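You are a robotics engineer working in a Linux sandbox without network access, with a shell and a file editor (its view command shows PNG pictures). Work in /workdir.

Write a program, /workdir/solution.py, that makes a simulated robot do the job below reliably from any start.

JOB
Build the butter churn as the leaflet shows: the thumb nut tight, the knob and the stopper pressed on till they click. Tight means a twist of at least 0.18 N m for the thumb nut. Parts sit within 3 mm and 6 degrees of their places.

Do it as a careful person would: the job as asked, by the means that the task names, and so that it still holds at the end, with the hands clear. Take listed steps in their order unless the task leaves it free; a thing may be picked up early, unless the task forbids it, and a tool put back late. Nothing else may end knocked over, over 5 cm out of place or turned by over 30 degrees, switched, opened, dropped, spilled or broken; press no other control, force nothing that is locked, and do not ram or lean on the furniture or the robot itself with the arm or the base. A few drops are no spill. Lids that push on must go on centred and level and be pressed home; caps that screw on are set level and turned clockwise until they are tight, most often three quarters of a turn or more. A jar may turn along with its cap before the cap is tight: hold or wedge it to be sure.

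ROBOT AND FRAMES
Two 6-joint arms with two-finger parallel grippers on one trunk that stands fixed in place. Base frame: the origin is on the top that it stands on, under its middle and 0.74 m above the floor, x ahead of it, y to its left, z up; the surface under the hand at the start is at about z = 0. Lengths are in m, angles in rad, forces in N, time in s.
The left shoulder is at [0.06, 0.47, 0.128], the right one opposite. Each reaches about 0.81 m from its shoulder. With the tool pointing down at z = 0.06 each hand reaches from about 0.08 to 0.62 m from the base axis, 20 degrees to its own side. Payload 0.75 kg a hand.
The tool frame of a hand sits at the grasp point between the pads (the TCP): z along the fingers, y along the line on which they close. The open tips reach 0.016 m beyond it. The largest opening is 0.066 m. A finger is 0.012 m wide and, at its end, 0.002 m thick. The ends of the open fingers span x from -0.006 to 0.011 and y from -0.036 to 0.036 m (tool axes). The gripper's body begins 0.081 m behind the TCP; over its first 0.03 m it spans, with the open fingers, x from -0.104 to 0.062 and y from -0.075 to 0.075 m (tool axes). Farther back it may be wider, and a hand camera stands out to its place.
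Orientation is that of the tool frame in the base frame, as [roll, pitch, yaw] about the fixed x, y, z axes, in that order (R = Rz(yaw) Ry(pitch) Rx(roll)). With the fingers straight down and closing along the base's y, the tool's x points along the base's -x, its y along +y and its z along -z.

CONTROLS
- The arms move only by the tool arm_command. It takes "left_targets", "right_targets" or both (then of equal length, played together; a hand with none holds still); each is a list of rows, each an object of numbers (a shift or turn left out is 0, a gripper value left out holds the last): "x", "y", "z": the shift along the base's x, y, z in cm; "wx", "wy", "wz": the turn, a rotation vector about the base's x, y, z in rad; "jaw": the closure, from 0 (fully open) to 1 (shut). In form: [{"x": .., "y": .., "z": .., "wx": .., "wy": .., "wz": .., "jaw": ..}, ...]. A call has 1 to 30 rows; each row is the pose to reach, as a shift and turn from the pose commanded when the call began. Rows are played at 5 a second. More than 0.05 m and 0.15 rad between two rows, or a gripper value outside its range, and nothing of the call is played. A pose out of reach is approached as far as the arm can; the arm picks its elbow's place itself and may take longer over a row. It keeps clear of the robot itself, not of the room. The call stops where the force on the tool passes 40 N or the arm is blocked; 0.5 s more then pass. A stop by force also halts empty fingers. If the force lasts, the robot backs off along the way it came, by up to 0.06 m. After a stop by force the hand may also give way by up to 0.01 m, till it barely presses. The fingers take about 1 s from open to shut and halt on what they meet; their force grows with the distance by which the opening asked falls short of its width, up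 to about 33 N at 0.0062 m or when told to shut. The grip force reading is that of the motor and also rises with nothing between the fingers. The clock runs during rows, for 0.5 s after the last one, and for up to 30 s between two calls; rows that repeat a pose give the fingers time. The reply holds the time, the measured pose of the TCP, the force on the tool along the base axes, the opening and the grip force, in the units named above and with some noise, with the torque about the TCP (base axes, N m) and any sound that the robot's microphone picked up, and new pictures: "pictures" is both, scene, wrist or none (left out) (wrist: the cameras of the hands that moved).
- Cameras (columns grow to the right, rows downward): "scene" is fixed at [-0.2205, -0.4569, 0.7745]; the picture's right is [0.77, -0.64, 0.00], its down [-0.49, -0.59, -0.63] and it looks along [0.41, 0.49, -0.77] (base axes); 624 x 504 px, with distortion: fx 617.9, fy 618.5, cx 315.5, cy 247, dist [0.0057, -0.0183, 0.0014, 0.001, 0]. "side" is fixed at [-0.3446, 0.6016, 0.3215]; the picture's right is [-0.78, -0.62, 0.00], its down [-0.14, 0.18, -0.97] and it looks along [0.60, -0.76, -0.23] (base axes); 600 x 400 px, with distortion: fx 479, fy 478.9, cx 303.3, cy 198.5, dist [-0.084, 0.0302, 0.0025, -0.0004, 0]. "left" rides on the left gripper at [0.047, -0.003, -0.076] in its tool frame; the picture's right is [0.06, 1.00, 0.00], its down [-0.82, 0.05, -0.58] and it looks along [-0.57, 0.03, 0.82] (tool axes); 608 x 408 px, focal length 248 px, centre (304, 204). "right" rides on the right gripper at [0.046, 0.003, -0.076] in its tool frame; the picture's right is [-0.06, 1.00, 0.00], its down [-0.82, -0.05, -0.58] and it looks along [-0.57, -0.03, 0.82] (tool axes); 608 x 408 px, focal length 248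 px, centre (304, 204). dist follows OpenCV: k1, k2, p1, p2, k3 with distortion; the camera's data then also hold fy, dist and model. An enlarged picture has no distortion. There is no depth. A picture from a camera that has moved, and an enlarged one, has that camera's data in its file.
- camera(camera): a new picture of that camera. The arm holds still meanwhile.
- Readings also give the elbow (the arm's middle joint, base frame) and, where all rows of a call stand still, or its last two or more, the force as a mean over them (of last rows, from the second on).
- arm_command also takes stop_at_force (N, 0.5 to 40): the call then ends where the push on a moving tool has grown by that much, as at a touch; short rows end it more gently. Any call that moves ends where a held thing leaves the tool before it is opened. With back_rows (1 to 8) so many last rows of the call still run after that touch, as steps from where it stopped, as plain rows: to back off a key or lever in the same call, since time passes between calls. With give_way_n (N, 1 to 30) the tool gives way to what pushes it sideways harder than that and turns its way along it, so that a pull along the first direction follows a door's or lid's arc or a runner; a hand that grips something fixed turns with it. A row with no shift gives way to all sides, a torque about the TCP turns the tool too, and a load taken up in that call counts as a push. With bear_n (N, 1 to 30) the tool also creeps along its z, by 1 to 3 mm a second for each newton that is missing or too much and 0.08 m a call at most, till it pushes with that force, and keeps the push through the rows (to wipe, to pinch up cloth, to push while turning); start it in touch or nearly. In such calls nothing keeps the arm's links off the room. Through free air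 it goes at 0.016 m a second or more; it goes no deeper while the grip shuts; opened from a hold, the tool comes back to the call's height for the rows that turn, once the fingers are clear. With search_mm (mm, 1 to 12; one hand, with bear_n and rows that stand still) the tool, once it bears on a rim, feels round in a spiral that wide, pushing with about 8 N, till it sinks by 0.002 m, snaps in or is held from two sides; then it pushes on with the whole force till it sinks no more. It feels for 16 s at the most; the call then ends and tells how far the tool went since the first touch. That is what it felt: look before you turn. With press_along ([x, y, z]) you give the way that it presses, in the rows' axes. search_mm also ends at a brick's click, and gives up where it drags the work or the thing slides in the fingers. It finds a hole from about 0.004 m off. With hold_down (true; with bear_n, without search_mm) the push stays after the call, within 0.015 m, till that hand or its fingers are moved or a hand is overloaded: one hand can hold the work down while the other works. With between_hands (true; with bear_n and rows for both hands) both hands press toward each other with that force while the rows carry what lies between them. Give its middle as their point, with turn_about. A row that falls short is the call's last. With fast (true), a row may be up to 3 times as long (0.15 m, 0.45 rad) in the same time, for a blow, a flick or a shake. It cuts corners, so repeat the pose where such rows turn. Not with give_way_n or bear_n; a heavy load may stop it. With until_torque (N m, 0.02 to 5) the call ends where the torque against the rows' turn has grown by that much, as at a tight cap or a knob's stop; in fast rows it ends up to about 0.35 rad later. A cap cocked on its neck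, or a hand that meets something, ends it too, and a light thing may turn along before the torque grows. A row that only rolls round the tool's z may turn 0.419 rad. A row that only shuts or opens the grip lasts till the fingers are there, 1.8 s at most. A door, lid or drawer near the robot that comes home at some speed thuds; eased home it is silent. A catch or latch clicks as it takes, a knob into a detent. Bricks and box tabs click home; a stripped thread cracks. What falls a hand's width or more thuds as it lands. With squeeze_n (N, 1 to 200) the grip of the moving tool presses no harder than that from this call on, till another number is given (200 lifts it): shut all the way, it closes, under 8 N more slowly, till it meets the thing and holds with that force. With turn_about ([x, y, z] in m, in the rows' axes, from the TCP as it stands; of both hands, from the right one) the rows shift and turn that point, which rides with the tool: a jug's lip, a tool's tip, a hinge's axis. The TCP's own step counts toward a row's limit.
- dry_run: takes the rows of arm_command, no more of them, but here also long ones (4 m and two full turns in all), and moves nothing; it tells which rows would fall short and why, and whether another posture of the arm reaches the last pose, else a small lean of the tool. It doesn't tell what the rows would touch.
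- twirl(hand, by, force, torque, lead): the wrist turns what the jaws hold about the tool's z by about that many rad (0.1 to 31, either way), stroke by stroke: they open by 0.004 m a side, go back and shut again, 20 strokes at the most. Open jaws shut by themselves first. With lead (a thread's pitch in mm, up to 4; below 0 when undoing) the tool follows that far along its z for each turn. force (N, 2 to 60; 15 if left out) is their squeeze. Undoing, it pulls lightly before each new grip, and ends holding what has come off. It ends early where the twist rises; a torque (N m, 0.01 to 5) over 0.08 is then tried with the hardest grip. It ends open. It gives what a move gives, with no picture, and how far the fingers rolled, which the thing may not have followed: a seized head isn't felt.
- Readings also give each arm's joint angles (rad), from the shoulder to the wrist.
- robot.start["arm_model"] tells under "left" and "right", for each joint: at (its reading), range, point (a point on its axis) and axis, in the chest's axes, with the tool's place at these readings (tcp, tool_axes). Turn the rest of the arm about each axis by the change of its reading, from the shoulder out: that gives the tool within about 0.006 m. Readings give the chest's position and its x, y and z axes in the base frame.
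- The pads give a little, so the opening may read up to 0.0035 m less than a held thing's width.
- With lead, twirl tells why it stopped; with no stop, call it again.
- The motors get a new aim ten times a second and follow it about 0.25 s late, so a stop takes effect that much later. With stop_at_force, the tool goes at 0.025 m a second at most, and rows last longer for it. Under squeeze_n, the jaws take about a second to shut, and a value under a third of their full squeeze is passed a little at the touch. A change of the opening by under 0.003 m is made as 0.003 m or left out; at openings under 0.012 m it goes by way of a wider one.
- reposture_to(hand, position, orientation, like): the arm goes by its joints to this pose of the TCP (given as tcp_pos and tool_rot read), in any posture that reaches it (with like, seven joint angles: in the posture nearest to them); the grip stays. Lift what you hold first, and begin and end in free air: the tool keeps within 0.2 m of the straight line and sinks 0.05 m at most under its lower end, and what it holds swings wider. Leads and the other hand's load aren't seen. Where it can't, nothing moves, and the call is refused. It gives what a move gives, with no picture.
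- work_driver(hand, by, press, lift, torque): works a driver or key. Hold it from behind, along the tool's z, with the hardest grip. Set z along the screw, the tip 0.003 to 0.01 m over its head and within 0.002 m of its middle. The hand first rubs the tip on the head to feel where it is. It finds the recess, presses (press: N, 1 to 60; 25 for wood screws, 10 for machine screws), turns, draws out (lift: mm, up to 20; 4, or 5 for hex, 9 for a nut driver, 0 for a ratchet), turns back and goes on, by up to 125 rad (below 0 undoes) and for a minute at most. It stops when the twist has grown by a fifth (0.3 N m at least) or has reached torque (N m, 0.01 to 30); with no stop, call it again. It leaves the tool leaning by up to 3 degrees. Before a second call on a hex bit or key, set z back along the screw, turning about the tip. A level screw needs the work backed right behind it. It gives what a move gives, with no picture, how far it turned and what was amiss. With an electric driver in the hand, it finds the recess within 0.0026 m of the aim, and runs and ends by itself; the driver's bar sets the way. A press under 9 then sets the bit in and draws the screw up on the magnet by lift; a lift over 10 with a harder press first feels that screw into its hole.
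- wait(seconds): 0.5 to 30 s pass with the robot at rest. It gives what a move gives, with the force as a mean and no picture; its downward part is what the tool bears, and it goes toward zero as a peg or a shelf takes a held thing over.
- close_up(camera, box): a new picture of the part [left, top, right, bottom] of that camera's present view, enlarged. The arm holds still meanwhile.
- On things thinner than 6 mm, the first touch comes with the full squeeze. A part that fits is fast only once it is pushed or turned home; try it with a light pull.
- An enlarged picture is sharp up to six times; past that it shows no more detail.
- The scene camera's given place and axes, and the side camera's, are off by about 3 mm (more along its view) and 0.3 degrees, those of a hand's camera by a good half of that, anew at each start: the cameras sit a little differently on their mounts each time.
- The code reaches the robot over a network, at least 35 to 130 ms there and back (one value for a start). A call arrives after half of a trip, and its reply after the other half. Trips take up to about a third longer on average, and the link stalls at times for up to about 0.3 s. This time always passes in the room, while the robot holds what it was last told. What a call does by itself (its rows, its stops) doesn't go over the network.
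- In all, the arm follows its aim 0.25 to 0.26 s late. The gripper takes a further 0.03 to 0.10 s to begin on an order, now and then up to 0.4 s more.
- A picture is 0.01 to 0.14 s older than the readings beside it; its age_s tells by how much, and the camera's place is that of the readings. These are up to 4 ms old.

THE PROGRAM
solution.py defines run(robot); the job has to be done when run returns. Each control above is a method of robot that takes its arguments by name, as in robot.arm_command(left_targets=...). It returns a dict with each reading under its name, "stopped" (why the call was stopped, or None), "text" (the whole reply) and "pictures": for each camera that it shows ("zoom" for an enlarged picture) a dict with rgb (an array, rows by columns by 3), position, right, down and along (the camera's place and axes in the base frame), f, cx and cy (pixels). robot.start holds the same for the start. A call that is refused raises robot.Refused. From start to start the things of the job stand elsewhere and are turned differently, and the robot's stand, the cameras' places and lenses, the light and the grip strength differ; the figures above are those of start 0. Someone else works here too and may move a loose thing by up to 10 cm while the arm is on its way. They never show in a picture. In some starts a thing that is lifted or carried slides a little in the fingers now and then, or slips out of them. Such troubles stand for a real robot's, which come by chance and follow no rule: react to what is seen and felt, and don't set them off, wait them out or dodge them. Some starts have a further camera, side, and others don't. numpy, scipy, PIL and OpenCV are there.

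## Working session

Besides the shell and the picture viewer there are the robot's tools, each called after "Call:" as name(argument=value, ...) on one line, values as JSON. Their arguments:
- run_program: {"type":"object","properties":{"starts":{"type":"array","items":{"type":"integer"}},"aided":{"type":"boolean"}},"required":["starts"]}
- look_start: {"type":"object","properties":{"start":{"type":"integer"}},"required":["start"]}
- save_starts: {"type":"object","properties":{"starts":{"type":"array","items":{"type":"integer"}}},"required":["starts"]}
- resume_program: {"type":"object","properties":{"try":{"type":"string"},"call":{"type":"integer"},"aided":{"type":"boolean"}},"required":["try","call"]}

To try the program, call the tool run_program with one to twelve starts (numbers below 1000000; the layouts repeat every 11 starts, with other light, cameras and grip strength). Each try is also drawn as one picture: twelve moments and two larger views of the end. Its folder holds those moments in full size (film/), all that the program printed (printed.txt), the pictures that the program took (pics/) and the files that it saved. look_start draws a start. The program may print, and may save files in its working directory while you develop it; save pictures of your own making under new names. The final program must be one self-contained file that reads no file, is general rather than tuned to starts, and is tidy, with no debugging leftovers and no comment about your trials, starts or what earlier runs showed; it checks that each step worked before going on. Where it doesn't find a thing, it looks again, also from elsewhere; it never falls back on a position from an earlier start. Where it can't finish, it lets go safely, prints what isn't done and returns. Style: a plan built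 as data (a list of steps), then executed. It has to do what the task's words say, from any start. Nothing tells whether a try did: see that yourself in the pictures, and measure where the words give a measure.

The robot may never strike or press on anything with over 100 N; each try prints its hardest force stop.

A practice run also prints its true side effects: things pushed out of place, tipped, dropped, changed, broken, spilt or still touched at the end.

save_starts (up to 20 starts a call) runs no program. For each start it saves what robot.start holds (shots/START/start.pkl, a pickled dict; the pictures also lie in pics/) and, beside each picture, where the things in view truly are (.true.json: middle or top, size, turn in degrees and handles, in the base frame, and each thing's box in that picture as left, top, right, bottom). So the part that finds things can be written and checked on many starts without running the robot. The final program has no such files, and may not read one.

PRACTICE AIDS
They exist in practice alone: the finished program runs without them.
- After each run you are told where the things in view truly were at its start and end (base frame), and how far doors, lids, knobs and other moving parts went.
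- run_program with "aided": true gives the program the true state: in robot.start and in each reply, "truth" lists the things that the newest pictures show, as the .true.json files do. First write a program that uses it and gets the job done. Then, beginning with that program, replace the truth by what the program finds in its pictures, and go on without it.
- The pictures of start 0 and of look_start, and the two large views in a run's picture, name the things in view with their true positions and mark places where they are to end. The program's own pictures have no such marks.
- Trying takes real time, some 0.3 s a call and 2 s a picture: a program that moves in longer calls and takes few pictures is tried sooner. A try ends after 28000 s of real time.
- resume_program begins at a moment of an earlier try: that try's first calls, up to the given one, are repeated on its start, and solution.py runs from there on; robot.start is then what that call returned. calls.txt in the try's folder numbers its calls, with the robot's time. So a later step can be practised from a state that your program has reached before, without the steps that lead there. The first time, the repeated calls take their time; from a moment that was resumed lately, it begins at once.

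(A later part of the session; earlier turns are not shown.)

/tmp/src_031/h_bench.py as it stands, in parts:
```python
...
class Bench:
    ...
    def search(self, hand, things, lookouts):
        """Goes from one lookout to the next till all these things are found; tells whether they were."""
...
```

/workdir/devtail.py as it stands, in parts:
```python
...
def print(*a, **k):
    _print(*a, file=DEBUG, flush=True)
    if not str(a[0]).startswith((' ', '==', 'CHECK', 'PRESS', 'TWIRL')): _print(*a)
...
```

Call:
run_program(starts=[1300,1301,1302,1303,1304,1305,1306,1307,1308,1309,1310,1311], aided=true)

```text
start 1300: the program ran to its end; ended at 1353 s after 857 calls; force stops 0; side effects: none; picture: runs/035_start1300/film.png
truly, at the start (base frame, m): churn pot middle [0.201, -0.04, 0.058], turned -78.0 degrees; churn shaft middle [0.276, -0.305, 0.081], turned -90.0 degrees; wooden dasher middle [0.254, 0.222, 0.016], turned -95.0 degrees; blue spacer middle [0.277, -0.195, 0.011], turned -90.0 degrees; wooden dasher middle [0.233, 0.128, 0.016], turned -95.0 degrees; churn lid middle [0.115, 0.212, 0.018], turned -95.0 degrees; white bush middle [0.222, -0.249, 0.014], turned -90.0 degrees; red crank middle [0.095, -0.244, 0.016], turned -90.0 degrees; steel washer middle [0.154, -0.311, 0.016], turned -90.0 degrees; green stopper middle [0.141, 0.112, 0.016], turned -95.0 degrees; thumb nut middle [0.157, -0.244, 0.012], turned -90.0 degrees; black knob middle [0.162, -0.187, 0.021], turned -90.0 degrees; napkin middle [0.315, 0.443, 0.02], its own corners [[0.324, 0.457, 0.001], [0.218, 0.387, 0.003], [0.215, 0.483, 0.008], [0.319, 0.418, 0.054]], 19% lying open; shaft tray middle [0.187, -0.249, 0.011], turned -90.0 degrees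; churn leaflet middle [0.459, -0.035, 0.133], turned -86.0 degrees; dasher tray middle [0.168, 0.182, 0.007], turned -95.0 degrees
truly, at the end (base frame, m): churn pot middle [0.201, -0.042, 0.058], turned -80.0 degrees; churn shaft middle [0.201, -0.042, 0.097], turned -36.0 degrees; wooden dasher middle [0.201, -0.042, 0.055], turned -36.0 degrees; blue spacer middle [0.201, -0.042, 0.074], turned -6.0 degrees; wooden dasher middle [0.201, -0.042, 0.093], turned -96.0 degrees; churn lid middle [0.201, -0.04, 0.122], turned 26.0 degrees; white bush middle [0.201, -0.041, 0.134], turned -158.0 degrees; red crank middle [0.222, -0.056, 0.157], turned -36.0 degrees; green stopper middle [0.232, -0.025, 0.126], turned -81.0 degrees; thumb nut middle [0.201, -0.041, 0.167], turned -175.0 degrees; black knob middle [0.246, -0.073, 0.172], turned -76.0 degrees; shaft tray middle [0.186, -0.249, 0.011], turned -90.0 degrees; dasher tray middle [0.168, 0.182, 0.007], turned -95.0 degrees; napkin middle [0.315, 0.443, 0.02], its own corners [[0.324, 0.457, 0.001], [0.218, 0.387, 0.003], [0.215, 0.483, 0.008], [0.319, 0.418, 0.054]], 19% lying open; churn leaflet middle [0.459, -0.035, 0.133], turned -86.0 degrees
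SETBACK nut #657: the left arm fell short: out of reach
end #857 t 1352.5

start 1301: the program ran to its end; ended at 1168 s after 777 calls; force stops 0; side effects: none; picture: runs/035_start1301/film.png
truly, at the start (base frame, m): churn pot middle [0.17, -0.044, 0.058], turned -74.0 degrees; churn shaft middle [0.255, -0.327, 0.081], turned -95.0 degrees; wooden dasher middle [0.243, 0.233, 0.016], turned -91.0 degrees; blue spacer middle [0.265, -0.218, 0.011], turned -95.0 degrees; wooden dasher middle [0.229, 0.137, 0.016], turned -91.0 degrees; churn lid middle [0.105, 0.212, 0.018], turned -91.0 degrees; white bush middle [0.205, -0.268, 0.014], turned -95.0 degrees; red crank middle [0.079, -0.252, 0.016], turned -95.0 degrees; steel washer middle [0.133, -0.323, 0.016], turned -95.0 degrees; green stopper middle [0.139, 0.114, 0.016], turned -91.0 degrees; thumb nut middle [0.141, -0.257, 0.012], turned -95.0 degrees; black knob middle [0.151, -0.2, 0.021], turned -95.0 degrees; churn leaflet middle [0.481, -0.033, 0.133], turned -83.0 degrees; dasher tray middle [0.16, 0.186, 0.007], turned -91.0 degrees; shaft tray middle [0.171, -0.264, 0.011], turned -95.0 degrees
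truly, at the end (base frame, m): churn pot middle [0.206, -0.043, 0.058], turned -75.0 degrees; churn shaft middle [0.206, -0.042, 0.097], turned -92.0 degrees; wooden dasher middle [0.206, -0.042, 0.055], turned 28.0 degrees; wooden dasher middle [0.206, -0.042, 0.093], turned -32.0 degrees; churn lid middle [0.205, -0.041, 0.122], turned 12.0 degrees; white bush middle [0.206, -0.042, 0.134], turned -153.0 degrees; red crank middle [0.228, -0.055, 0.157], turned -31.0 degrees; green stopper middle [0.239, -0.034, 0.126], turned -22.0 degrees; thumb nut middle [0.206, -0.042, 0.167], turned 151.0 degrees; black knob middle [0.253, -0.07, 0.172], turned -96.0 degrees; shaft tray middle [0.17, -0.264, 0.011], turned -95.0 degrees; dasher tray middle [0.16, 0.186, 0.007], turned -91.0 degrees; napkin middle [0.315, 0.443, 0.02], its own corners [[0.324, 0.457, 0.001], [0.218, 0.387, 0.003], [0.215, 0.483, 0.008], [0.319, 0.418, 0.054]], 19% lying open; churn leaflet middle [0.481, -0.033, 0.133], turned -83.0 degrees; spice box middle [0.306, 0.397, -0.165], turned -90.0 degrees
SLIDE right [164. -39. 116.] [39.  0.  0.]
end #777 t 1168.2

start 1302: the program ran to its end; ended at 1118 s after 753 calls; force stops 0; side effects: none; picture: runs/035_start1302/film.png
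truly, at the start (base frame, m): churn pot middle [0.196, -0.047, 0.058], turned -100.0 degrees; churn shaft middle [0.256, -0.321, 0.081], turned -92.0 degrees; wooden dasher middle [0.257, 0.24, 0.016], turned -89.0 degrees; blue spacer middle [0.26, -0.211, 0.011], turned -92.0 degrees; wooden dasher middle [0.246, 0.144, 0.016], turned -89.0 degrees; churn lid middle [0.12, 0.215, 0.018], turned -89.0 degrees; white bush middle [0.203, -0.264, 0.014], turned -92.0 degrees; red crank middle [0.076, -0.255, 0.016], turned -92.0 degrees; steel washer middle [0.134, -0.323, 0.016], turned -92.0 degrees; green stopper middle [0.157, 0.119, 0.016], turned -89.0 degrees; thumb nut middle [0.138, -0.257, 0.012], turned -92.0 degrees; black knob middle [0.146, -0.2, 0.021], turned -92.0 degrees; churn leaflet middle [0.48, -0.058, 0.133], turned -88.0 degrees; dasher tray middle [0.176, 0.191, 0.007], turned -89.0 degrees; shaft tray middle [0.168, -0.263, 0.011], turned -92.0 degrees
truly, at the end (base frame, m): churn pot middle [0.196, -0.047, 0.058], turned -100.0 degrees; churn shaft middle [0.196, -0.047, 0.097], turned -94.0 degrees; wooden dasher middle [0.197, -0.047, 0.055], turned -34.0 degrees; blue spacer middle [0.197, -0.047, 0.074], turned -6.0 degrees; wooden dasher middle [0.197, -0.047, 0.093], turned 26.0 degrees; churn lid middle [0.196, -0.046, 0.122], turned 15.0 degrees; white bush middle [0.196, -0.047, 0.134], turned -124.0 degrees; red crank middle [0.218, -0.061, 0.156], turned -33.0 degrees; steel washer middle [0.196, -0.047, 0.158], turned -104.0 degrees; green stopper middle [0.23, -0.037, 0.126], turned -59.0 degrees; thumb nut middle [0.197, -0.047, 0.167], turned 140.0 degrees; black knob middle [0.243, -0.077, 0.172], turned -61.0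 degrees; shaft tray middle [0.168, -0.263, 0.011], turned -92.0 degrees; dasher tray middle [0.176, 0.191, 0.007], turned -89.0 degrees; napkin middle [0.315, 0.443, 0.02], its own corners [[0.324, 0.457, 0.001], [0.218, 0.387, 0.003], [0.215, 0.483, 0.008], [0.319, 0.418, 0.054]], 19% lying open; churn leaflet middle [0.48, -0.058, 0.133], turned -88.0 degrees
end #753 t 1117.6

start 1303: the program ran to its end; ended at 1146 s after 734 calls; force stops 0; side effects: none; picture: runs/035_start1303/film.png
truly, at the start (base frame, m): churn pot middle [0.202, -0.045, 0.058], turned -81.0 degrees; churn shaft middle [0.275, -0.311, 0.081], turned -92.0 degrees; wooden dasher middle [0.255, 0.23, 0.016], turned -90.0 degrees; blue spacer middle [0.279, -0.201, 0.011], turned -92.0 degrees; wooden dasher middle [0.243, 0.134, 0.016], turned -90.0 degrees; churn lid middle [0.118, 0.207, 0.018], turned -90.0 degrees; white bush middle [0.222, -0.254, 0.014], turned -92.0 degrees; red crank middle [0.096, -0.245, 0.016], turned -92.0 degrees; steel washer middle [0.153, -0.314, 0.016], turned -92.0 degrees; green stopper middle [0.153, 0.11, 0.016], turned -90.0 degrees; thumb nut middle [0.158, -0.247, 0.012], turned -92.0 degrees; black knob middle [0.165, -0.19, 0.021], turned -92.0 degrees; churn leaflet middle [0.453, -0.022, 0.133], turned -93.0 degrees; shaft tray middle [0.187, -0.253, 0.011], turned -92.0 degrees; dasher tray middle [0.173, 0.182, 0.007], turned -90.0 degrees
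truly, at the end (base frame, m): churn pot middle [0.202, -0.046, 0.058], turned -82.0 degrees; churn shaft middle [0.202, -0.046, 0.097], turned -31.0 degrees; wooden dasher middle [0.202, -0.046, 0.055], turned -32.0 degrees; blue spacer middle [0.202, -0.046, 0.074], turned 13.0 degrees; wooden dasher middle [0.202, -0.046, 0.093], turned -92.0 degrees; churn lid middle [0.202, -0.045, 0.122], turned 30.0 degrees; white bush middle [0.202, -0.045, 0.134], turned -121.0 degrees; red crank middle [0.224, -0.059, 0.157], turned -32.0 degrees; steel washer middle [0.202, -0.045, 0.158], turned -61.0 degrees; green stopper middle [0.232, -0.027, 0.126], turned -46.0 degrees; thumb nut middle [0.202, -0.046, 0.167], turned -109.0 degrees; black knob middle [0.249, -0.074, 0.172], turned -68.0 degrees; shaft tray middle [0.187, -0.253, 0.011], turned -92.0 degrees; dasher tray middle [0.173, 0.182, 0.007], turned -90.0 degrees; napkin middle [0.315, 0.443, 0.02], its own corners [[0.324, 0.457, 0.001], [0.218, 0.387, 0.003], [0.215, 0.483, 0.008], [0.319, 0.418, 0.054]], 19% lying open; churn leaflet middle [0.453, -0.022, 0.133], turned -93.0 degrees
end #734 t 1145.8

start 1304: the program ran to its end; ended at 1008 s after 679 calls; force stops 0; side effects: none; picture: runs/035_start1304/film.png
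truly, at the start (base frame, m): churn pot middle [0.195, -0.045, 0.058], turned -70.0 degrees; churn shaft middle [0.26, -0.314, 0.081], turned -89.0 degrees; wooden dasher middle [0.242, 0.242, 0.016], turned -89.0 degrees; blue spacer middle [0.257, -0.204, 0.011], turned -89.0 degrees; wooden dasher middle [0.232, 0.145, 0.016], turned -89.0 degrees; churn lid middle [0.106, 0.216, 0.018], turned -89.0 degrees; white bush middle [0.204, -0.261, 0.014], turned -89.0 degrees; red crank middle [0.077, -0.26, 0.016], turned -89.0 degrees; steel washer middle [0.138, -0.324, 0.016], turned -89.0 degrees; green stopper middle [0.142, 0.12, 0.016], turned -89.0 degrees; thumb nut middle [0.139, -0.257, 0.012], turned -89.0 degrees; black knob middle [0.142, -0.2, 0.021], turned -89.0 degrees; napkin middle [0.315, 0.443, 0.02], its own corners [[0.324, 0.457, 0.001], [0.218, 0.387, 0.003], [0.215, 0.483, 0.008], [0.319, 0.418, 0.054]], 19% lying open; shaft tray middle [0.169, -0.262, 0.011], turned -89.0 degrees; churn leaflet middle [0.464, -0.069, 0.133], turned -99.0 degrees
truly, at the end (base frame, m): churn pot middle [0.196, -0.047, 0.058], turned -71.0 degrees; churn shaft middle [0.196, -0.047, 0.097], turned -91.0 degrees; wooden dasher middle [0.196, -0.047, 0.055], turned -31.0 degrees; blue spacer middle [0.196, -0.046, 0.074], turned -128.0 degrees; wooden dasher middle [0.196, -0.047, 0.093], turned -31.0 degrees; churn lid middle [0.196, -0.046, 0.122], turned 28.0 degrees; white bush middle [0.196, -0.046, 0.134], turned -92.0 degrees; red crank middle [0.218, -0.059, 0.157], turned -31.0 degrees; steel washer middle [0.196, -0.046, 0.158], turned -63.0 degrees; green stopper middle [0.227, -0.029, 0.126], turned -55.0 degrees; thumb nut middle [0.197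, -0.046, 0.167], turned -111.0 degrees; black knob middle [0.244, -0.074, 0.172], turned -89.0 degrees; shaft tray middle [0.168, -0.262, 0.011], turned -89.0 degrees; dasher tray middle [0.161, 0.192, 0.007], turned -89.0 degrees; napkin middle [0.315, 0.443, 0.02], its own corners [[0.324, 0.457, 0.001], [0.218, 0.387, 0.003], [0.215, 0.483, 0.008], [0.319, 0.418, 0.054]], 19% lying open; churn leaflet middle [0.464, -0.069, 0.133], turned -99.0 degrees
end #679 t 1007.6

start 1305: the program ran to its end; ended at 1217 s after 794 calls; force stops 0; side effects: none; picture: runs/035_start1305/film.png
truly, at the start (base frame, m): churn pot middle [0.202, -0.053, 0.058], turned -84.0 degrees; churn shaft middle [0.257, -0.328, 0.081], turned -93.0 degrees; wooden dasher middle [0.255, 0.23, 0.016], turned -90.0 degrees; blue spacer middle [0.262, -0.218, 0.011], turned -93.0 degrees; wooden dasher middle [0.243, 0.134, 0.016], turned -90.0 degrees; churn lid middle [0.118, 0.207, 0.018], turned -90.0 degrees; white bush middle [0.205, -0.27, 0.014], turned -93.0 degrees; red crank middle [0.078, -0.26, 0.016], turned -93.0 degrees; steel washer middle [0.135, -0.329, 0.016], turned -93.0 degrees; green stopper middle [0.153, 0.11, 0.016], turned -90.0 degrees; thumb nut middle [0.14, -0.262, 0.012], turned -93.0 degrees; black knob middle [0.148, -0.205, 0.021], turned -93.0 degrees; napkin middle [0.315, 0.443, 0.02], its own corners [[0.324, 0.457, 0.001], [0.218, 0.387, 0.003], [0.215, 0.483, 0.008], [0.319, 0.418, 0.054]], 19% lying open; shaft tray middle [0.17, -0.269, 0.011], turned -93.0 degrees; churn leaflet middle [0.457, -0.077, 0.133], turned -90.0 degrees; spice box middle [0.306, 0.397, -0.165], turned -90.0 degrees
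truly, at the end (base frame, m): churn pot middle [0.211, -0.055, 0.058], turned -81.0 degrees; churn shaft middle [0.211, -0.055, 0.097], turned -92.0 degrees; wooden dasher middle [0.211, -0.055, 0.055], turned -32.0 degrees; blue spacer middle [0.211, -0.056, 0.074], turned -2.0 degrees; wooden dasher middle [0.211, -0.055, 0.093], turned -32.0 degrees; churn lid middle [0.211, -0.054, 0.122], turned 28.0 degrees; white bush middle [0.211, -0.054, 0.134], turned -150.0 degrees; red crank middle [0.233, -0.068, 0.157], turned -33.0 degrees; steel washer middle [0.212, -0.054, 0.158], turned -84.0 degrees; green stopper middle [0.242, -0.038, 0.126], turned -61.0 degrees; thumb nut middle [0.212, -0.055, 0.167], turned -121.0 degrees; black knob middle [0.258, -0.084, 0.171], turned -81.0 degrees; shaft tray middle [0.169, -0.269, 0.011], turned -93.0 degrees; dasher tray middle [0.173, 0.182, 0.007], turned -90.0 degrees; napkin middle [0.315, 0.443, 0.02], its own corners [[0.324, 0.457, 0.001], [0.218, 0.387, 0.003], [0.215, 0.483, 0.008], [0.319, 0.418, 0.054]], 19% lying open; churn leaflet middle [0.457, -0.077, 0.133], turned -90.0 degrees
SLIDE right [188. -42. 116.] [15.  0.  0.]
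end #794 t 1216.5

start 1306: the program ran to its end; ended at 1314 s after 870 calls; force stops 0; side effects: none; picture: runs/035_start1306/film.png
truly, at the start (base frame, m): churn pot middle [0.17, -0.037, 0.058], turned -115.0 degrees; churn shaft middle [0.262, -0.311, 0.081], turned -92.0 degrees; wooden dasher middle [0.238, 0.238, 0.016], turned -90.0 degrees; blue spacer middle [0.265, -0.201, 0.011], turned -92.0 degrees; wooden dasher middle [0.226, 0.142, 0.016], turned -90.0 degrees; churn lid middle [0.101, 0.215, 0.018], turned -90.0 degrees; white bush middle [0.208, -0.255, 0.014], turned -92.0 degrees; red crank middle [0.082, -0.246, 0.016], turned -92.0 degrees; steel washer middle [0.139, -0.315, 0.016], turned -92.0 degrees; green stopper middle [0.136, 0.118, 0.016], turned -90.0 degrees; thumb nut middle [0.144, -0.248, 0.012], turned -92.0 degrees; black knob middle [0.15, -0.191, 0.021], turned -92.0 degrees; napkin middle [0.315, 0.443, 0.02], its own corners [[0.324, 0.457, 0.001], [0.218, 0.387, 0.003], [0.215, 0.483, 0.008], [0.319, 0.418, 0.054]], 19% lying open; shaft tray middle [0.173, -0.254, 0.011], turned -92.0 degrees; churn leaflet middle [0.451, -0.037, 0.133], turned -84.0 degrees; spice box middle [0.306, 0.397, -0.165], turned -90.0 degrees
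truly, at the end (base frame, m): churn pot middle [0.205, -0.042, 0.058], turned -112.0 degrees; churn shaft middle [0.205, -0.041, 0.097], turned -33.0 degrees; wooden dasher middle [0.205, -0.041, 0.055], turned 26.0 degrees; blue spacer middle [0.205, -0.041, 0.074], turned 7.0 degrees; wooden dasher middle [0.205, -0.041, 0.093], turned -34.0 degrees; churn lid middle [0.205, -0.04, 0.122], turned 7.0 degrees; white bush middle [0.205, -0.04, 0.134], turned 178.0 degrees; red crank middle [0.227, -0.055, 0.157], turned -34.0 degrees; green stopper middle [0.239, -0.036, 0.126], turned -73.0 degrees; thumb nut middle [0.206, -0.041, 0.167], turned -123.0 degrees; black knob middle [0.251, -0.071, 0.172], turned -76.0 degrees; shaft tray middle [0.172, -0.255, 0.011], turned -92.0 degrees; dasher tray middle [0.156, 0.19, 0.007], turned -90.0 degrees; napkin middle [0.315, 0.443, 0.02], its own corners [[0.324, 0.457, 0.001], [0.218, 0.387, 0.003], [0.215, 0.483, 0.008], [0.319, 0.418, 0.054]], 19% lying open; churn leaflet middle [0.451, -0.037, 0.133], turned -84.0 degrees; spice box middle [0.306, 0.397, -0.165], turned -90.0 degrees
SLIDE right [165. -35. 116.] [38.  0.  0.]
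end #870 t 1313.5

start 1307: the program ran to its end; ended at 1092 s after 738 calls; force stops 0; side effects: none; picture: runs/035_start1307/film.png
truly, at the start (base frame, m): churn pot middle [0.198, -0.051, 0.058], turned -91.0 degrees; churn shaft middle [0.263, -0.306, 0.081], turned -88.0 degrees; wooden dasher middle [0.256, 0.233, 0.016], turned -92.0 degrees; blue spacer middle [0.26, -0.196, 0.011], turned -88.0 degrees; wooden dasher middle [0.24, 0.137, 0.016], turned -92.0 degrees; churn lid middle [0.118, 0.215, 0.018], turned -92.0 degrees; white bush middle [0.206, -0.252, 0.014], turned -88.0 degrees; red crank middle [0.079, -0.252, 0.016], turned -88.0 degrees; steel washer middle [0.141, -0.316, 0.016], turned -88.0 degrees; green stopper middle [0.149, 0.117, 0.016], turned -92.0 degrees; thumb nut middle [0.141, -0.249, 0.012], turned -88.0 degrees; black knob middle [0.145, -0.192, 0.021], turned -88.0 degrees; churn leaflet middle [0.484, -0.052, 0.133], turned -94.0 degrees; dasher tray middle [0.172, 0.188, 0.007], turned -92.0 degrees; shaft tray middle [0.171, -0.253, 0.011], turned -88.0 degrees
truly, at the end (base frame, m): churn pot middle [0.198, -0.051, 0.058], turned -91.0 degrees; churn shaft middle [0.198, -0.051, 0.097], turned -33.0 degrees; wooden dasher middle [0.198, -0.051, 0.055], turned -33.0 degrees; blue spacer middle [0.197, -0.051, 0.074], turned 8.0 degrees; wooden dasher middle [0.198, -0.051, 0.093], turned -33.0 degrees; churn lid middle [0.197, -0.05, 0.122], turned 10.0 degrees; white bush middle [0.198, -0.05, 0.134], turned -117.0 degrees; red crank middle [0.219, -0.065, 0.157], turned -34.0 degrees; steel washer middle [0.198, -0.05, 0.158], turned -59.0 degrees; green stopper middle [0.232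, -0.044, 0.126], turned -48.0 degrees; thumb nut middle [0.198, -0.051, 0.167], turned -106.0 degrees; black knob middle [0.244, -0.081, 0.172], turned -73.0 degrees; shaft tray middle [0.171, -0.253, 0.011], turned -88.0 degrees; dasher tray middle [0.172, 0.188, 0.007], turned -92.0 degrees; napkin middle [0.315, 0.443, 0.02], its own corners [[0.324, 0.457, 0.001], [0.218, 0.387, 0.003], [0.215, 0.483, 0.008], [0.319, 0.418, 0.054]], 19% lying open; churn leaflet middle [0.484, -0.052, 0.133], turned -94.0 degrees
end #738 t 1092.3

start 1308: the program ran to its end; ended at 1098 s after 757 calls; force stops 0; side effects: none; picture: runs/035_start1308/film.png
truly, at the start (base frame, m): churn pot middle [0.185, -0.053, 0.058], turned -92.0 degrees; churn shaft middle [0.272, -0.304, 0.081], turned -89.0 degrees; wooden dasher middle [0.248, 0.23, 0.016], turned -91.0 degrees; blue spacer middle [0.27, -0.194, 0.011], turned -89.0 degrees; wooden dasher middle [0.234, 0.134, 0.016], turned -91.0 degrees; churn lid middle [0.11, 0.21, 0.018], turned -91.0 degrees; white bush middle [0.216, -0.25, 0.014], turned -89.0 degrees; red crank middle [0.089, -0.248, 0.016], turned -89.0 degrees; steel washer middle [0.151, -0.313, 0.016], turned -89.0 degrees; green stopper middle [0.143, 0.112, 0.016], turned -91.0 degrees; thumb nut middle [0.151, -0.246, 0.012], turned -89.0 degrees; black knob middle [0.155, -0.189, 0.021], turned -89.0 degrees; napkin middle [0.315, 0.443, 0.02], its own corners [[0.324, 0.457, 0.001], [0.218, 0.387, 0.003], [0.215, 0.483, 0.008], [0.319, 0.418, 0.054]], 19% lying open; shaft tray middle [0.181, -0.25, 0.011], turned -89.0 degrees; dasher tray middle [0.165, 0.184, 0.007], turned -91.0 degrees
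truly, at the end (base frame, m): churn pot middle [0.195, -0.056, 0.058], turned -88.0 degrees; churn shaft middle [0.195, -0.055, 0.097], turned -37.0 degrees; wooden dasher middle [0.195, -0.056, 0.055], turned -38.0 degrees; blue spacer middle [0.195, -0.056, 0.074], turned 6.0 degrees; wooden dasher middle [0.195, -0.055, 0.093], turned -37.0 degrees; churn lid middle [0.195, -0.054, 0.122], turned 19.0 degrees; white bush middle [0.195, -0.055, 0.134], turned -98.0 degrees; red crank middle [0.217, -0.07, 0.157], turned -35.0 degrees; steel washer middle [0.196, -0.055, 0.158], turned -60.0 degrees; green stopper middle [0.228, -0.043, 0.126], turned -45.0 degrees; thumb nut middle [0.196, -0.055, 0.167], turned -124.0 degrees; black knob middle [0.241, -0.086, 0.171], turned -46.0 degrees; shaft tray middle [0.181, -0.251, 0.011], turned -89.0 degrees; dasher tray middle [0.165, 0.184, 0.007], turned -91.0 degrees; napkin middle [0.315, 0.443, 0.02], its own corners [[0.324, 0.457, 0.001], [0.218, 0.387, 0.003], [0.215, 0.483, 0.008], [0.319, 0.418, 0.054]], 19% lying open; churn leaflet middle [0.453, -0.044, 0.133], turned -94.0 degrees
SLIDE right [188. -56. 116.] [15.  0.  0.]
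end #757 t 1098.4

start 1309: the program ran to its end; ended at 1400 s after 872 calls; force stops 0; side effects: none; picture: runs/035_start1309/film.png
truly, at the start (base frame, m): churn pot middle [0.19, -0.031, 0.058], turned -92.0 degrees; churn shaft middle [0.261, -0.317, 0.081], turned -91.0 degrees; wooden dasher middle [0.243, 0.229, 0.016], turned -92.0 degrees; blue spacer middle [0.263, -0.207, 0.011], turned -91.0 degrees; wooden dasher middle [0.227, 0.133, 0.016], turned -92.0 degrees; churn lid middle [0.105, 0.211, 0.018], turned -92.0 degrees; white bush middle [0.207, -0.261, 0.014], turned -91.0 degrees; red crank middle [0.08, -0.255, 0.016], turned -91.0 degrees; steel washer middle [0.139, -0.322, 0.016], turned -91.0 degrees; green stopper middle [0.136, 0.113, 0.016], turned -92.0 degrees; thumb nut middle [0.142, -0.255, 0.012], turned -91.0 degrees; black knob middle [0.148, -0.198, 0.021], turned -91.0 degrees; napkin middle [0.315, 0.443, 0.02], its own corners [[0.324, 0.457, 0.001], [0.218, 0.387, 0.003], [0.215, 0.483, 0.008], [0.319, 0.418, 0.054]], 19% lying open; shaft tray middle [0.172, -0.261, 0.011], turned -91.0 degrees
truly, at the end (base frame, m): churn pot middle [0.206, -0.03, 0.058], turned -92.0 degrees; churn shaft middle [0.206, -0.03, 0.097], turned -100.0 degrees; wooden dasher middle [0.206, -0.03, 0.055], turned -40.0 degrees; blue spacer middle [0.206, -0.031, 0.074], turned -139.0 degrees; wooden dasher middle [0.206, -0.03, 0.093], turned -41.0 degrees; churn lid middle [0.206, -0.029, 0.122], turned 29.0 degrees; white bush middle [0.206, -0.03, 0.134], turned -159.0 degrees; red crank middle [0.226, -0.047, 0.156], turned -41.0 degrees; steel washer middle [0.207, -0.029, 0.158], turned -73.0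 degrees; green stopper middle [0.237, -0.012, 0.126], turned -88.0 degrees; thumb nut middle [0.207, -0.03, 0.167], turned -108.0 degrees; black knob middle [0.249, -0.066, 0.171], turned -104.0 degrees; shaft tray middle [0.172, -0.261, 0.011], turned -91.0 degrees; dasher tray middle [0.159, 0.184, 0.007], turned -92.0 degrees; napkin middle [0.315, 0.443, 0.02], its own corners [[0.324, 0.457, 0.001], [0.218, 0.387, 0.003], [0.215, 0.483, 0.008], [0.319, 0.418, 0.054]], 19% lying open; churn leaflet middle [0.449, -0.028, 0.133], turned -96.0 degrees
SLIDE right [183. -29. 116.] [20.  0.  0.]
end #872 t 1400.1

start 1310: the program ran to its end; ended at 1162 s after 785 calls; force stops 0; side effects: none; picture: runs/035_start1310/film.png
truly, at the start (base frame, m): churn pot middle [0.19, -0.036, 0.058], turned -80.0 degrees; churn shaft middle [0.26, -0.311, 0.081], turned -88.0 degrees; wooden dasher middle [0.249, 0.24, 0.016], turned -86.0 degrees; blue spacer middle [0.257, -0.201, 0.011], turned -88.0 degrees; wooden dasher middle [0.243, 0.143, 0.016], turned -86.0 degrees; churn lid middle [0.114, 0.208, 0.018], turned -86.0 degrees; white bush middle [0.204, -0.258, 0.014], turned -88.0 degrees; red crank middle [0.077, -0.257, 0.016], turned -88.0 degrees; steel washer middle [0.139, -0.322, 0.016], turned -88.0 degrees; green stopper middle [0.155, 0.113, 0.016], turned -86.0 degrees; thumb nut middle [0.139, -0.255, 0.012], turned -88.0 degrees; black knob middle [0.142, -0.198, 0.021], turned -88.0 degrees; napkin middle [0.315, 0.443, 0.02], its own corners [[0.324, 0.457, 0.001], [0.218, 0.387, 0.003], [0.215, 0.483, 0.008], [0.319, 0.418, 0.054]], 19% lying open; shaft tray middle [0.169, -0.259, 0.011], turned -88.0 degrees;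 churn leaflet middle [0.474, -0.049, 0.133], turned -86.0 degrees; dasher tray middle [0.17, 0.186, 0.007], turned -86.0 degrees
truly, at the end (base frame, m): churn pot middle [0.206, -0.038, 0.058], turned -80.0 degrees; churn shaft middle [0.206, -0.037, 0.097], turned -36.0 degrees; wooden dasher middle [0.206, -0.037, 0.055], turned -36.0 degrees; blue spacer middle [0.206, -0.037, 0.074], turned 7.0 degrees; wooden dasher middle [0.206, -0.037, 0.093], turned 24.0 degrees; churn lid middle [0.206, -0.036, 0.122], turned 31.0 degrees; white bush middle [0.206, -0.037, 0.134], turned -166.0 degrees; red crank middle [0.227, -0.052, 0.157], turned -37.0 degrees; steel washer middle [0.206, -0.036, 0.158], turned -59.0 degrees; green stopper middle [0.236, -0.018, 0.126], turned -73.0 degrees; thumb nut middle [0.206, -0.037, 0.167], turned -110.0 degrees; black knob middle [0.25, -0.07, 0.172], turned -82.0 degrees; shaft tray middle [0.169, -0.259, 0.011], turned -88.0 degrees; dasher tray middle [0.17, 0.186, 0.007], turned -86.0 degrees; napkin middle [0.315, 0.443, 0.02], its own corners [[0.324, 0.457, 0.001], [0.218, 0.387, 0.003], [0.215, 0.483, 0.008], [0.319, 0.418, 0.054]], 19% lying open; churn leaflet middle [0.474, -0.049, 0.133], turned -86.0 degrees
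SLIDE right [185. -35. 116.] [18.  0.  0.]
end #785 t 1162.4

start 1311: the program ran to its end; ended at 1172 s after 774 calls; force stops 0; side effects: none; picture: runs/035_start1311/film.png
truly, at the start (base frame, m): churn pot middle [0.201, -0.04, 0.058], turned -78.0 degrees; churn shaft middle [0.277, -0.304, 0.081], turned -90.0 degrees; wooden dasher middle [0.253, 0.222, 0.016], turned -95.0 degrees; blue spacer middle [0.277, -0.194, 0.011], turned -90.0 degrees; wooden dasher middle [0.233, 0.128, 0.016], turned -95.0 degrees; churn lid middle [0.115, 0.212, 0.018], turned -95.0 degrees; white bush middle [0.222, -0.249, 0.014], turned -90.0 degrees; red crank middle [0.095, -0.244, 0.016], turned -90.0 degrees; steel washer middle [0.154, -0.311, 0.016], turned -90.0 degrees; green stopper middle [0.141, 0.112, 0.016], turned -95.0 degrees; thumb nut middle [0.157, -0.244, 0.012], turned -90.0 degrees; black knob middle [0.162, -0.187, 0.021], turned -90.0 degrees; churn leaflet middle [0.459, -0.034, 0.133], turned -86.0 degrees; dasher tray middle [0.167, 0.182, 0.007], turned -95.0 degrees; shaft tray middle [0.187, -0.249, 0.011], turned -90.0 degrees
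truly, at the end (base frame, m): churn pot middle [0.2, -0.04, 0.058], turned -78.0 degrees; churn shaft middle [0.201, -0.04, 0.097], turned -32.0 degrees; wooden dasher middle [0.201, -0.04, 0.055], turned -32.0 degrees; blue spacer middle [0.2, -0.039, 0.074], turned -127.0 degrees; wooden dasher middle [0.201, -0.04, 0.093], turned 28.0 degrees; churn lid middle [0.2, -0.039, 0.122], turned 26.0 degrees; white bush middle [0.201, -0.039, 0.134], turned -121.0 degrees; red crank middle [0.223, -0.052, 0.157], turned -31.0 degrees; steel washer middle [0.201, -0.039, 0.158], turned -63.0 degrees; green stopper middle [0.232, -0.023, 0.126], turned -65.0 degrees; thumb nut middle [0.202, -0.039, 0.167], turned -101.0 degrees; black knob middle [0.249, -0.068, 0.171], turned -79.0 degrees; shaft tray middle [0.186, -0.249, 0.011], turned -91.0 degrees; dasher tray middle [0.167, 0.182, 0.007], turned -95.0 degrees; napkin middle [0.315, 0.443, 0.02], its own corners [[0.324, 0.457, 0.001], [0.218, 0.387, 0.003], [0.215, 0.483, 0.008], [0.319, 0.418, 0.054]], 19% lying open; churn leaflet middle [0.459, -0.034, 0.133], turned -86.0 degrees
end #774 t 1172.0
```

```bash
cd /workdir; for d in runs/035_start13*; do echo "## $d"; grep -E "SOUND|STOPPED|SETBACK" $d/debug.txt | cut -c1-110 | tr '\n' ';' | sed 's/  */ /g'; echo; grep TWIRL $d/debug.txt | awk '{printf "%s/%s ", $2, $6}'; echo; grep "CHECK lid \[" $d/debug.txt | tail -1 | cut -c1-200; done
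```

```text
## runs/035_start1300
 #407 SOUND snap;SETBACK nut #657: the left arm fell short: out of reach; #774 STOPPED stopped in row 5 (right hand): the torque grew by the amount asked; the commanded pose is now ; #837 SOUND snap;
-0.02/166.9 0.0/166.5 0.01/166.1 0.0/165.4 -0.01/165.2 0.03/164.5 0.01/164.3 -0.04/163.7 0.02/163.4 0.0/162.7 -0.04/162.3 -0.02/161.6 0.02/161.3 0.0/161.0 0.05/161.1 -0.04/161.2 0.0/161.1 0.09/161.0 0.25/161.1 0.15/161.1 0.28/161.0 0.0/161.0 
CHECK lid [203.4 -45.5 121.8] F [6.5, 9.0, 0.6] [('pot', [0.201, -0.042, 0.058]), ('lid', [0.201, -0.04, 0.122]), ('nut', [0.201, -0.041, 0.167])]
## runs/035_start1301
 #405 SOUND snap; #759 SOUND snap;
0.01/166.3 0.02/166.1 0.01/165.5 -0.01/165.2 0.0/164.7 0.02/164.1 0.0/163.8 0.02/163.3 0.03/162.9 0.0/162.5 0.03/162.0 0.05/161.4 0.01/161.1 0.08/161.1 0.25/161.0 0.28/161.0 0.04/161.0 
CHECK lid [198.4 -38.8 120.9] F [6.4, 8.4, -0.3] [('pot', [0.206, -0.043, 0.058]), ('lid', [0.205, -0.041, 0.122]), ('nut', [0.206, -0.042, 0.167])]
## runs/035_start1302
 #385 SOUND snap; #732 SOUND snap;
-0.04/166.4 -0.04/165.9 -0.01/165.4 0.0/164.9 0.05/164.9 0.02/164.3 0.04/163.8 0.01/163.3 -0.01/162.6 0.0/162.4 0.03/161.8 0.01/161.4 0.03/161.2 0.13/161.1 0.19/160.9 0.24/161.1 0.06/160.9 
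CHECK lid [200.2 -52.1 122. ] F [3.9, 7.4, -2.0] [('pot', [0.196, -0.047, 0.058]), ('lid', [0.196, -0.046, 0.122]), ('nut', [0.197, -0.047, 0.167])]
## runs/035_start1303
 #347 SOUND snap; #715 SOUND snap;
0.02/166.8 -0.01/166.1 0.04/166.0 -0.01/165.2 -0.01/165.2 0.02/164.6 0.01/164.2 0.01/163.5 0.0/163.4 0.04/162.7 0.0/162.3 0.01/161.6 0.0/161.2 0.01/161.0 0.03/161.2 0.04/161.2 -0.01/161.1 0.13/161.1 0.32/160.9 0.02/160.9 
CHECK lid [212.9 -46.5 121.5] F [6.7, 8.7, -0.5] [('pot', [0.202, -0.046, 0.058]), ('lid', [0.202, -0.045, 0.122]), ('nut', [0.202, -0.046, 0.167])]
## runs/035_start1304
 #343 SOUND snap; #603 STOPPED stopped in row 5 (right hand): the torque grew by the amount asked; the commanded pose is now ; #662 SOUND snap;
-0.01/166.7 -0.03/166.4 0.01/166.0 0.01/165.6 -0.03/165.0 -0.03/164.3 0.03/163.9 0.0/163.5 -0.04/162.9 -0.01/162.2 0.02/162.0 0.03/161.5 0.02/161.1 0.11/161.0 0.29/161.0 0.28/161.0 0.0/161.0 
CHECK lid [206.2 -53.8 122.2] F [6.3, 7.6, 0.3] [('pot', [0.196, -0.047, 0.058]), ('lid', [0.196, -0.046, 0.122]), ('nut', [0.197, -0.046, 0.167])]
## runs/035_start1305
 #380 SOUND snap; #774 SOUND snap;
-0.01/166.7 0.01/166.1 0.0/165.9 0.06/165.2 0.03/165.1 0.07/164.4 0.02/164.2 0.03/163.4 0.04/163.1 0.01/162.4 0.02/162.1 -0.02/161.3 0.0/161.1 -0.04/161.1 -0.01/161.2 -0.02/161.2 0.03/161.0 0.09/161.1 0.3/161.0 0.31/161.1 0.02/161.0 
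CHECK lid [198.3 -45.9 120.9] F [5.3, 8.7, -1.4] [('pot', [0.211, -0.055, 0.058]), ('lid', [0.211, -0.054, 0.122]), ('nut', [0.212, -0.055, 0.167])]
## runs/035_start1306
 #434 SOUND snap; #852 SOUND snap;
0.04/166.7 0.06/166.4 0.02/165.9 0.0/165.5 0.0/165.0 0.06/164.6 0.0/164.4 0.02/163.6 0.05/163.2 0.05/162.6 0.06/162.2 0.02/161.6 0.03/161.2 0.01/161.0 0.02/161.4 0.02/161.4 0.05/161.2 0.11/161.2 0.28/161.1 0.3/161.1 0.05/161.0 
CHECK lid [200.6 -32.1 121.5] F [6.3, 9.1, 0.6] [('pot', [0.205, -0.042, 0.058]), ('lid', [0.205, -0.04, 0.122]), ('nut', [0.206, -0.041, 0.167])]
## runs/035_start1307
 #372 SOUND snap; #664 STOPPED stopped in row 10 (right hand): the torque grew by the amount asked; the commanded pose is now; #721 SOUND snap;
0.02/166.4 -0.02/166.1 -0.01/165.7 0.01/165.2 0.05/164.9 0.0/164.2 0.01/163.8 0.02/163.0 0.02/162.9 0.05/162.3 -0.02/161.9 0.05/161.5 0.02/161.1 0.02/160.7 0.04/160.9 0.02/160.9 0.0/161.0 0.17/160.8 0.28/160.7 0.03/160.8 
CHECK lid [200.9 -44.1 121.4] F [5.1, 7.8, 0.4] [('pot', [0.198, -0.051, 0.058]), ('lid', [0.197, -0.05, 0.122]), ('nut', [0.198, -0.051, 0.167])]
## runs/035_start1308
 #368 SOUND snap; #680 STOPPED stopped in row 9 (right hand): the torque grew by the amount asked; the commanded pose is now ; #740 SOUND snap;
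0.0/166.8 -0.01/166.4 0.01/166.0 -0.03/165.3 0.03/164.9 -0.01/164.4 0.0/164.1 -0.01/163.6 0.01/163.2 0.01/162.5 0.02/162.2 0.05/162.1 0.04/161.9 -0.03/161.8 -0.02/161.7 -0.05/161.5 0.06/161.3 0.2/161.0 0.28/161.1 0.01/161.0 
CHECK lid [199.6 -55.6 121.6] F [5.0, 7.6, -0.9] [('pot', [0.195, -0.056, 0.058]), ('lid', [0.195, -0.054, 0.122]), ('nut', [0.196, -0.055, 0.167])]
## runs/035_start1309
 #439 SOUND snap; #850 SOUND snap;
0.03/166.5 -0.04/166.2 -0.01/165.7 0.01/165.3 -0.03/164.9 0.0/164.3 0.0/164.0 -0.02/163.3 0.02/163.0 0.02/162.3 -0.01/162.1 0.02/161.3 0.02/161.1 0.04/161.1 0.03/161.3 0.02/161.2 0.01/161.0 0.16/160.9 0.25/161.0 -0.02/161.0 
CHECK lid [203.1 -29.2 121. ] F [4.9, 7.8, 0.6] [('pot', [0.206, -0.03, 0.058]), ('lid', [0.206, -0.029, 0.122]), ('nut', [0.207, -0.03, 0.167])]
## runs/035_start1310
 #361 SOUND snap; #711 STOPPED stopped in row 11 (right hand): the torque grew by the amount asked; the commanded pose is now; #768 SOUND snap;
0.05/166.8 0.01/166.2 0.01/166.0 -0.01/165.2 -0.02/165.0 -0.03/164.3 0.01/163.9 0.03/163.2 0.02/163.0 -0.01/162.4 -0.01/162.0 -0.03/161.4 0.06/161.1 0.03/160.9 0.0/161.0 0.04/161.0 0.01/160.9 0.12/160.9 0.28/160.7 -0.01/160.9 
CHECK lid [197.9 -32.3 120.7] F [5.6, 8.6, 0.0] [('pot', [0.206, -0.038, 0.058]), ('lid', [0.206, -0.036, 0.122]), ('nut', [0.206, -0.037, 0.167])]
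## runs/035_start1311
 #366 SOUND snap; #754 SOUND snap;
0.0/166.7 0.02/166.2 0.01/165.7 0.0/165.5 -0.01/165.2 0.0/164.6 0.03/164.2 0.0/163.6 -0.03/163.2 0.02/162.6 0.05/162.2 0.01/161.6 0.0/161.4 -0.02/160.9 -0.01/161.0 0.04/161.0 0.03/161.0 0.19/160.9 0.27/160.9 -0.01/160.9 
CHECK lid [204.  -42.7 121.9] F [6.6, 9.7, 0.9] [('pot', [0.2, -0.04, 0.058]), ('lid', [0.2, -0.039, 0.122]), ('nut', [0.202, -0.039, 0.167])]
```

View /workdir/runs/035_start1300/film.png

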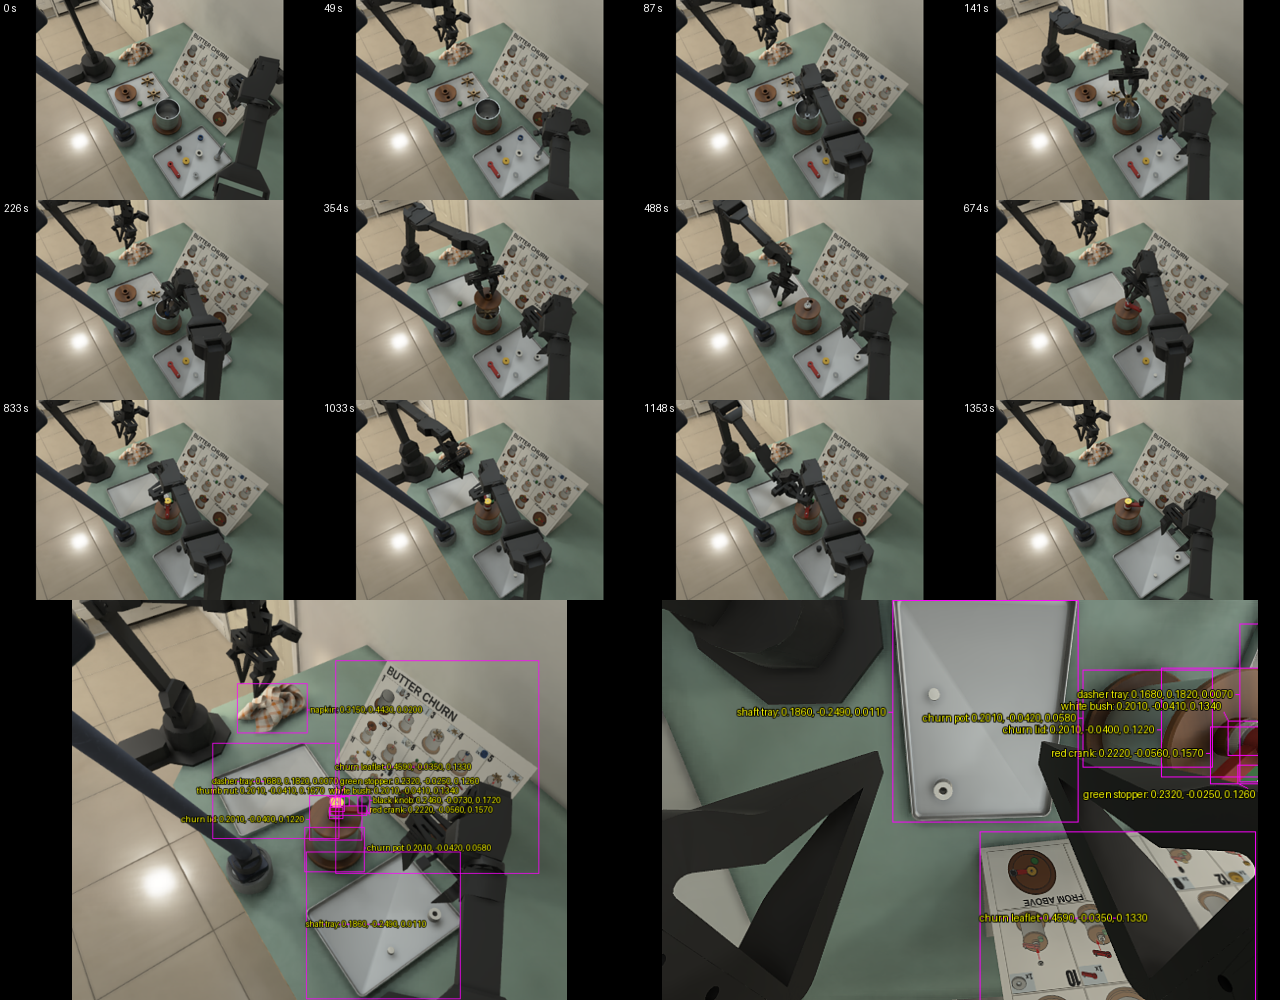

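```bash
cd /workdir && cat > tq5.py <<'EOF'
import sys,glob,re,ast
for d in sorted(glob.glob(f'runs/{sys.argv[1]}_start*')):
    rows=[]
    for l in open(d+'/debug.txt'):
        if l.startswith('TWIRL'):
            tw=float(l.split()[1]); m=re.search(r"(\[\(.*\)\]|\[\]) seen",l); T={k:y for k,c,y in ast.literal_eval(m.group(1))}
            rows.append((tw,(T['nut']-T['crank'])%360 if 'nut' in T and 'crank' in T else None))
    end=rows[-1][1]
    print(d[-4:],' '.join(f"[{None if r is None else int((r-end+60)%360-60)}] {tw:.2f}" for tw,r in rows[-8:]))
EOF
python3 tq5.py 035
```

```text
1300 [111] 0.05 [112] -0.04 [112] 0.00 [111] 0.09 [89] 0.25 [37] 0.15 [14] 0.28 [0] 0.00
1301 [222] 0.00 [45] 0.03 [228] 0.05 [97] 0.01 [97] 0.08 [83] 0.25 [19] 0.28 [0] 0.04
1302 [238] 0.00 [62] 0.03 [247] 0.01 [120] 0.03 [119] 0.13 [88] 0.19 [32] 0.24 [0] 0.06
1303 [161] 0.00 [93] 0.01 [93] 0.03 [93] 0.04 [91] -0.01 [90] 0.13 [50] 0.32 [0] 0.02
1304 [247] -0.01 [72] 0.02 [257] 0.03 [104] 0.02 [104] 0.11 [73] 0.29 [9] 0.28 [0] 0.00
1305 [109] -0.04 [108] -0.01 [107] -0.02 [106] 0.03 [106] 0.09 [61] 0.30 [9] 0.31 [0] 0.02
1306 [100] 0.01 [100] 0.02 [95] 0.02 [94] 0.05 [95] 0.11 [62] 0.28 [10] 0.30 [0] 0.05
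1307 [122] 0.02 [101] 0.02 [101] 0.04 [101] 0.02 [100] 0.00 [97] 0.17 [44] 0.28 [0] 0.03
1308 [32] 0.04 [-37] -0.03 [280] -0.02 [214] -0.05 [144] 0.06 [90] 0.20 [36] 0.28 [0] 0.01
1309 [111] 0.02 [89] 0.04 [90] 0.03 [89] 0.02 [89] 0.01 [88] 0.16 [46] 0.25 [0] -0.02
1310 [95] 0.06 [92] 0.03 [91] 0.00 [91] 0.04 [90] 0.01 [84] 0.12 [47] 0.28 [0] -0.01
1311 [166] 0.00 [97] -0.02 [92] -0.01 [91] 0.04 [91] 0.03 [91] 0.19 [44] 0.27 [0] -0.01
```

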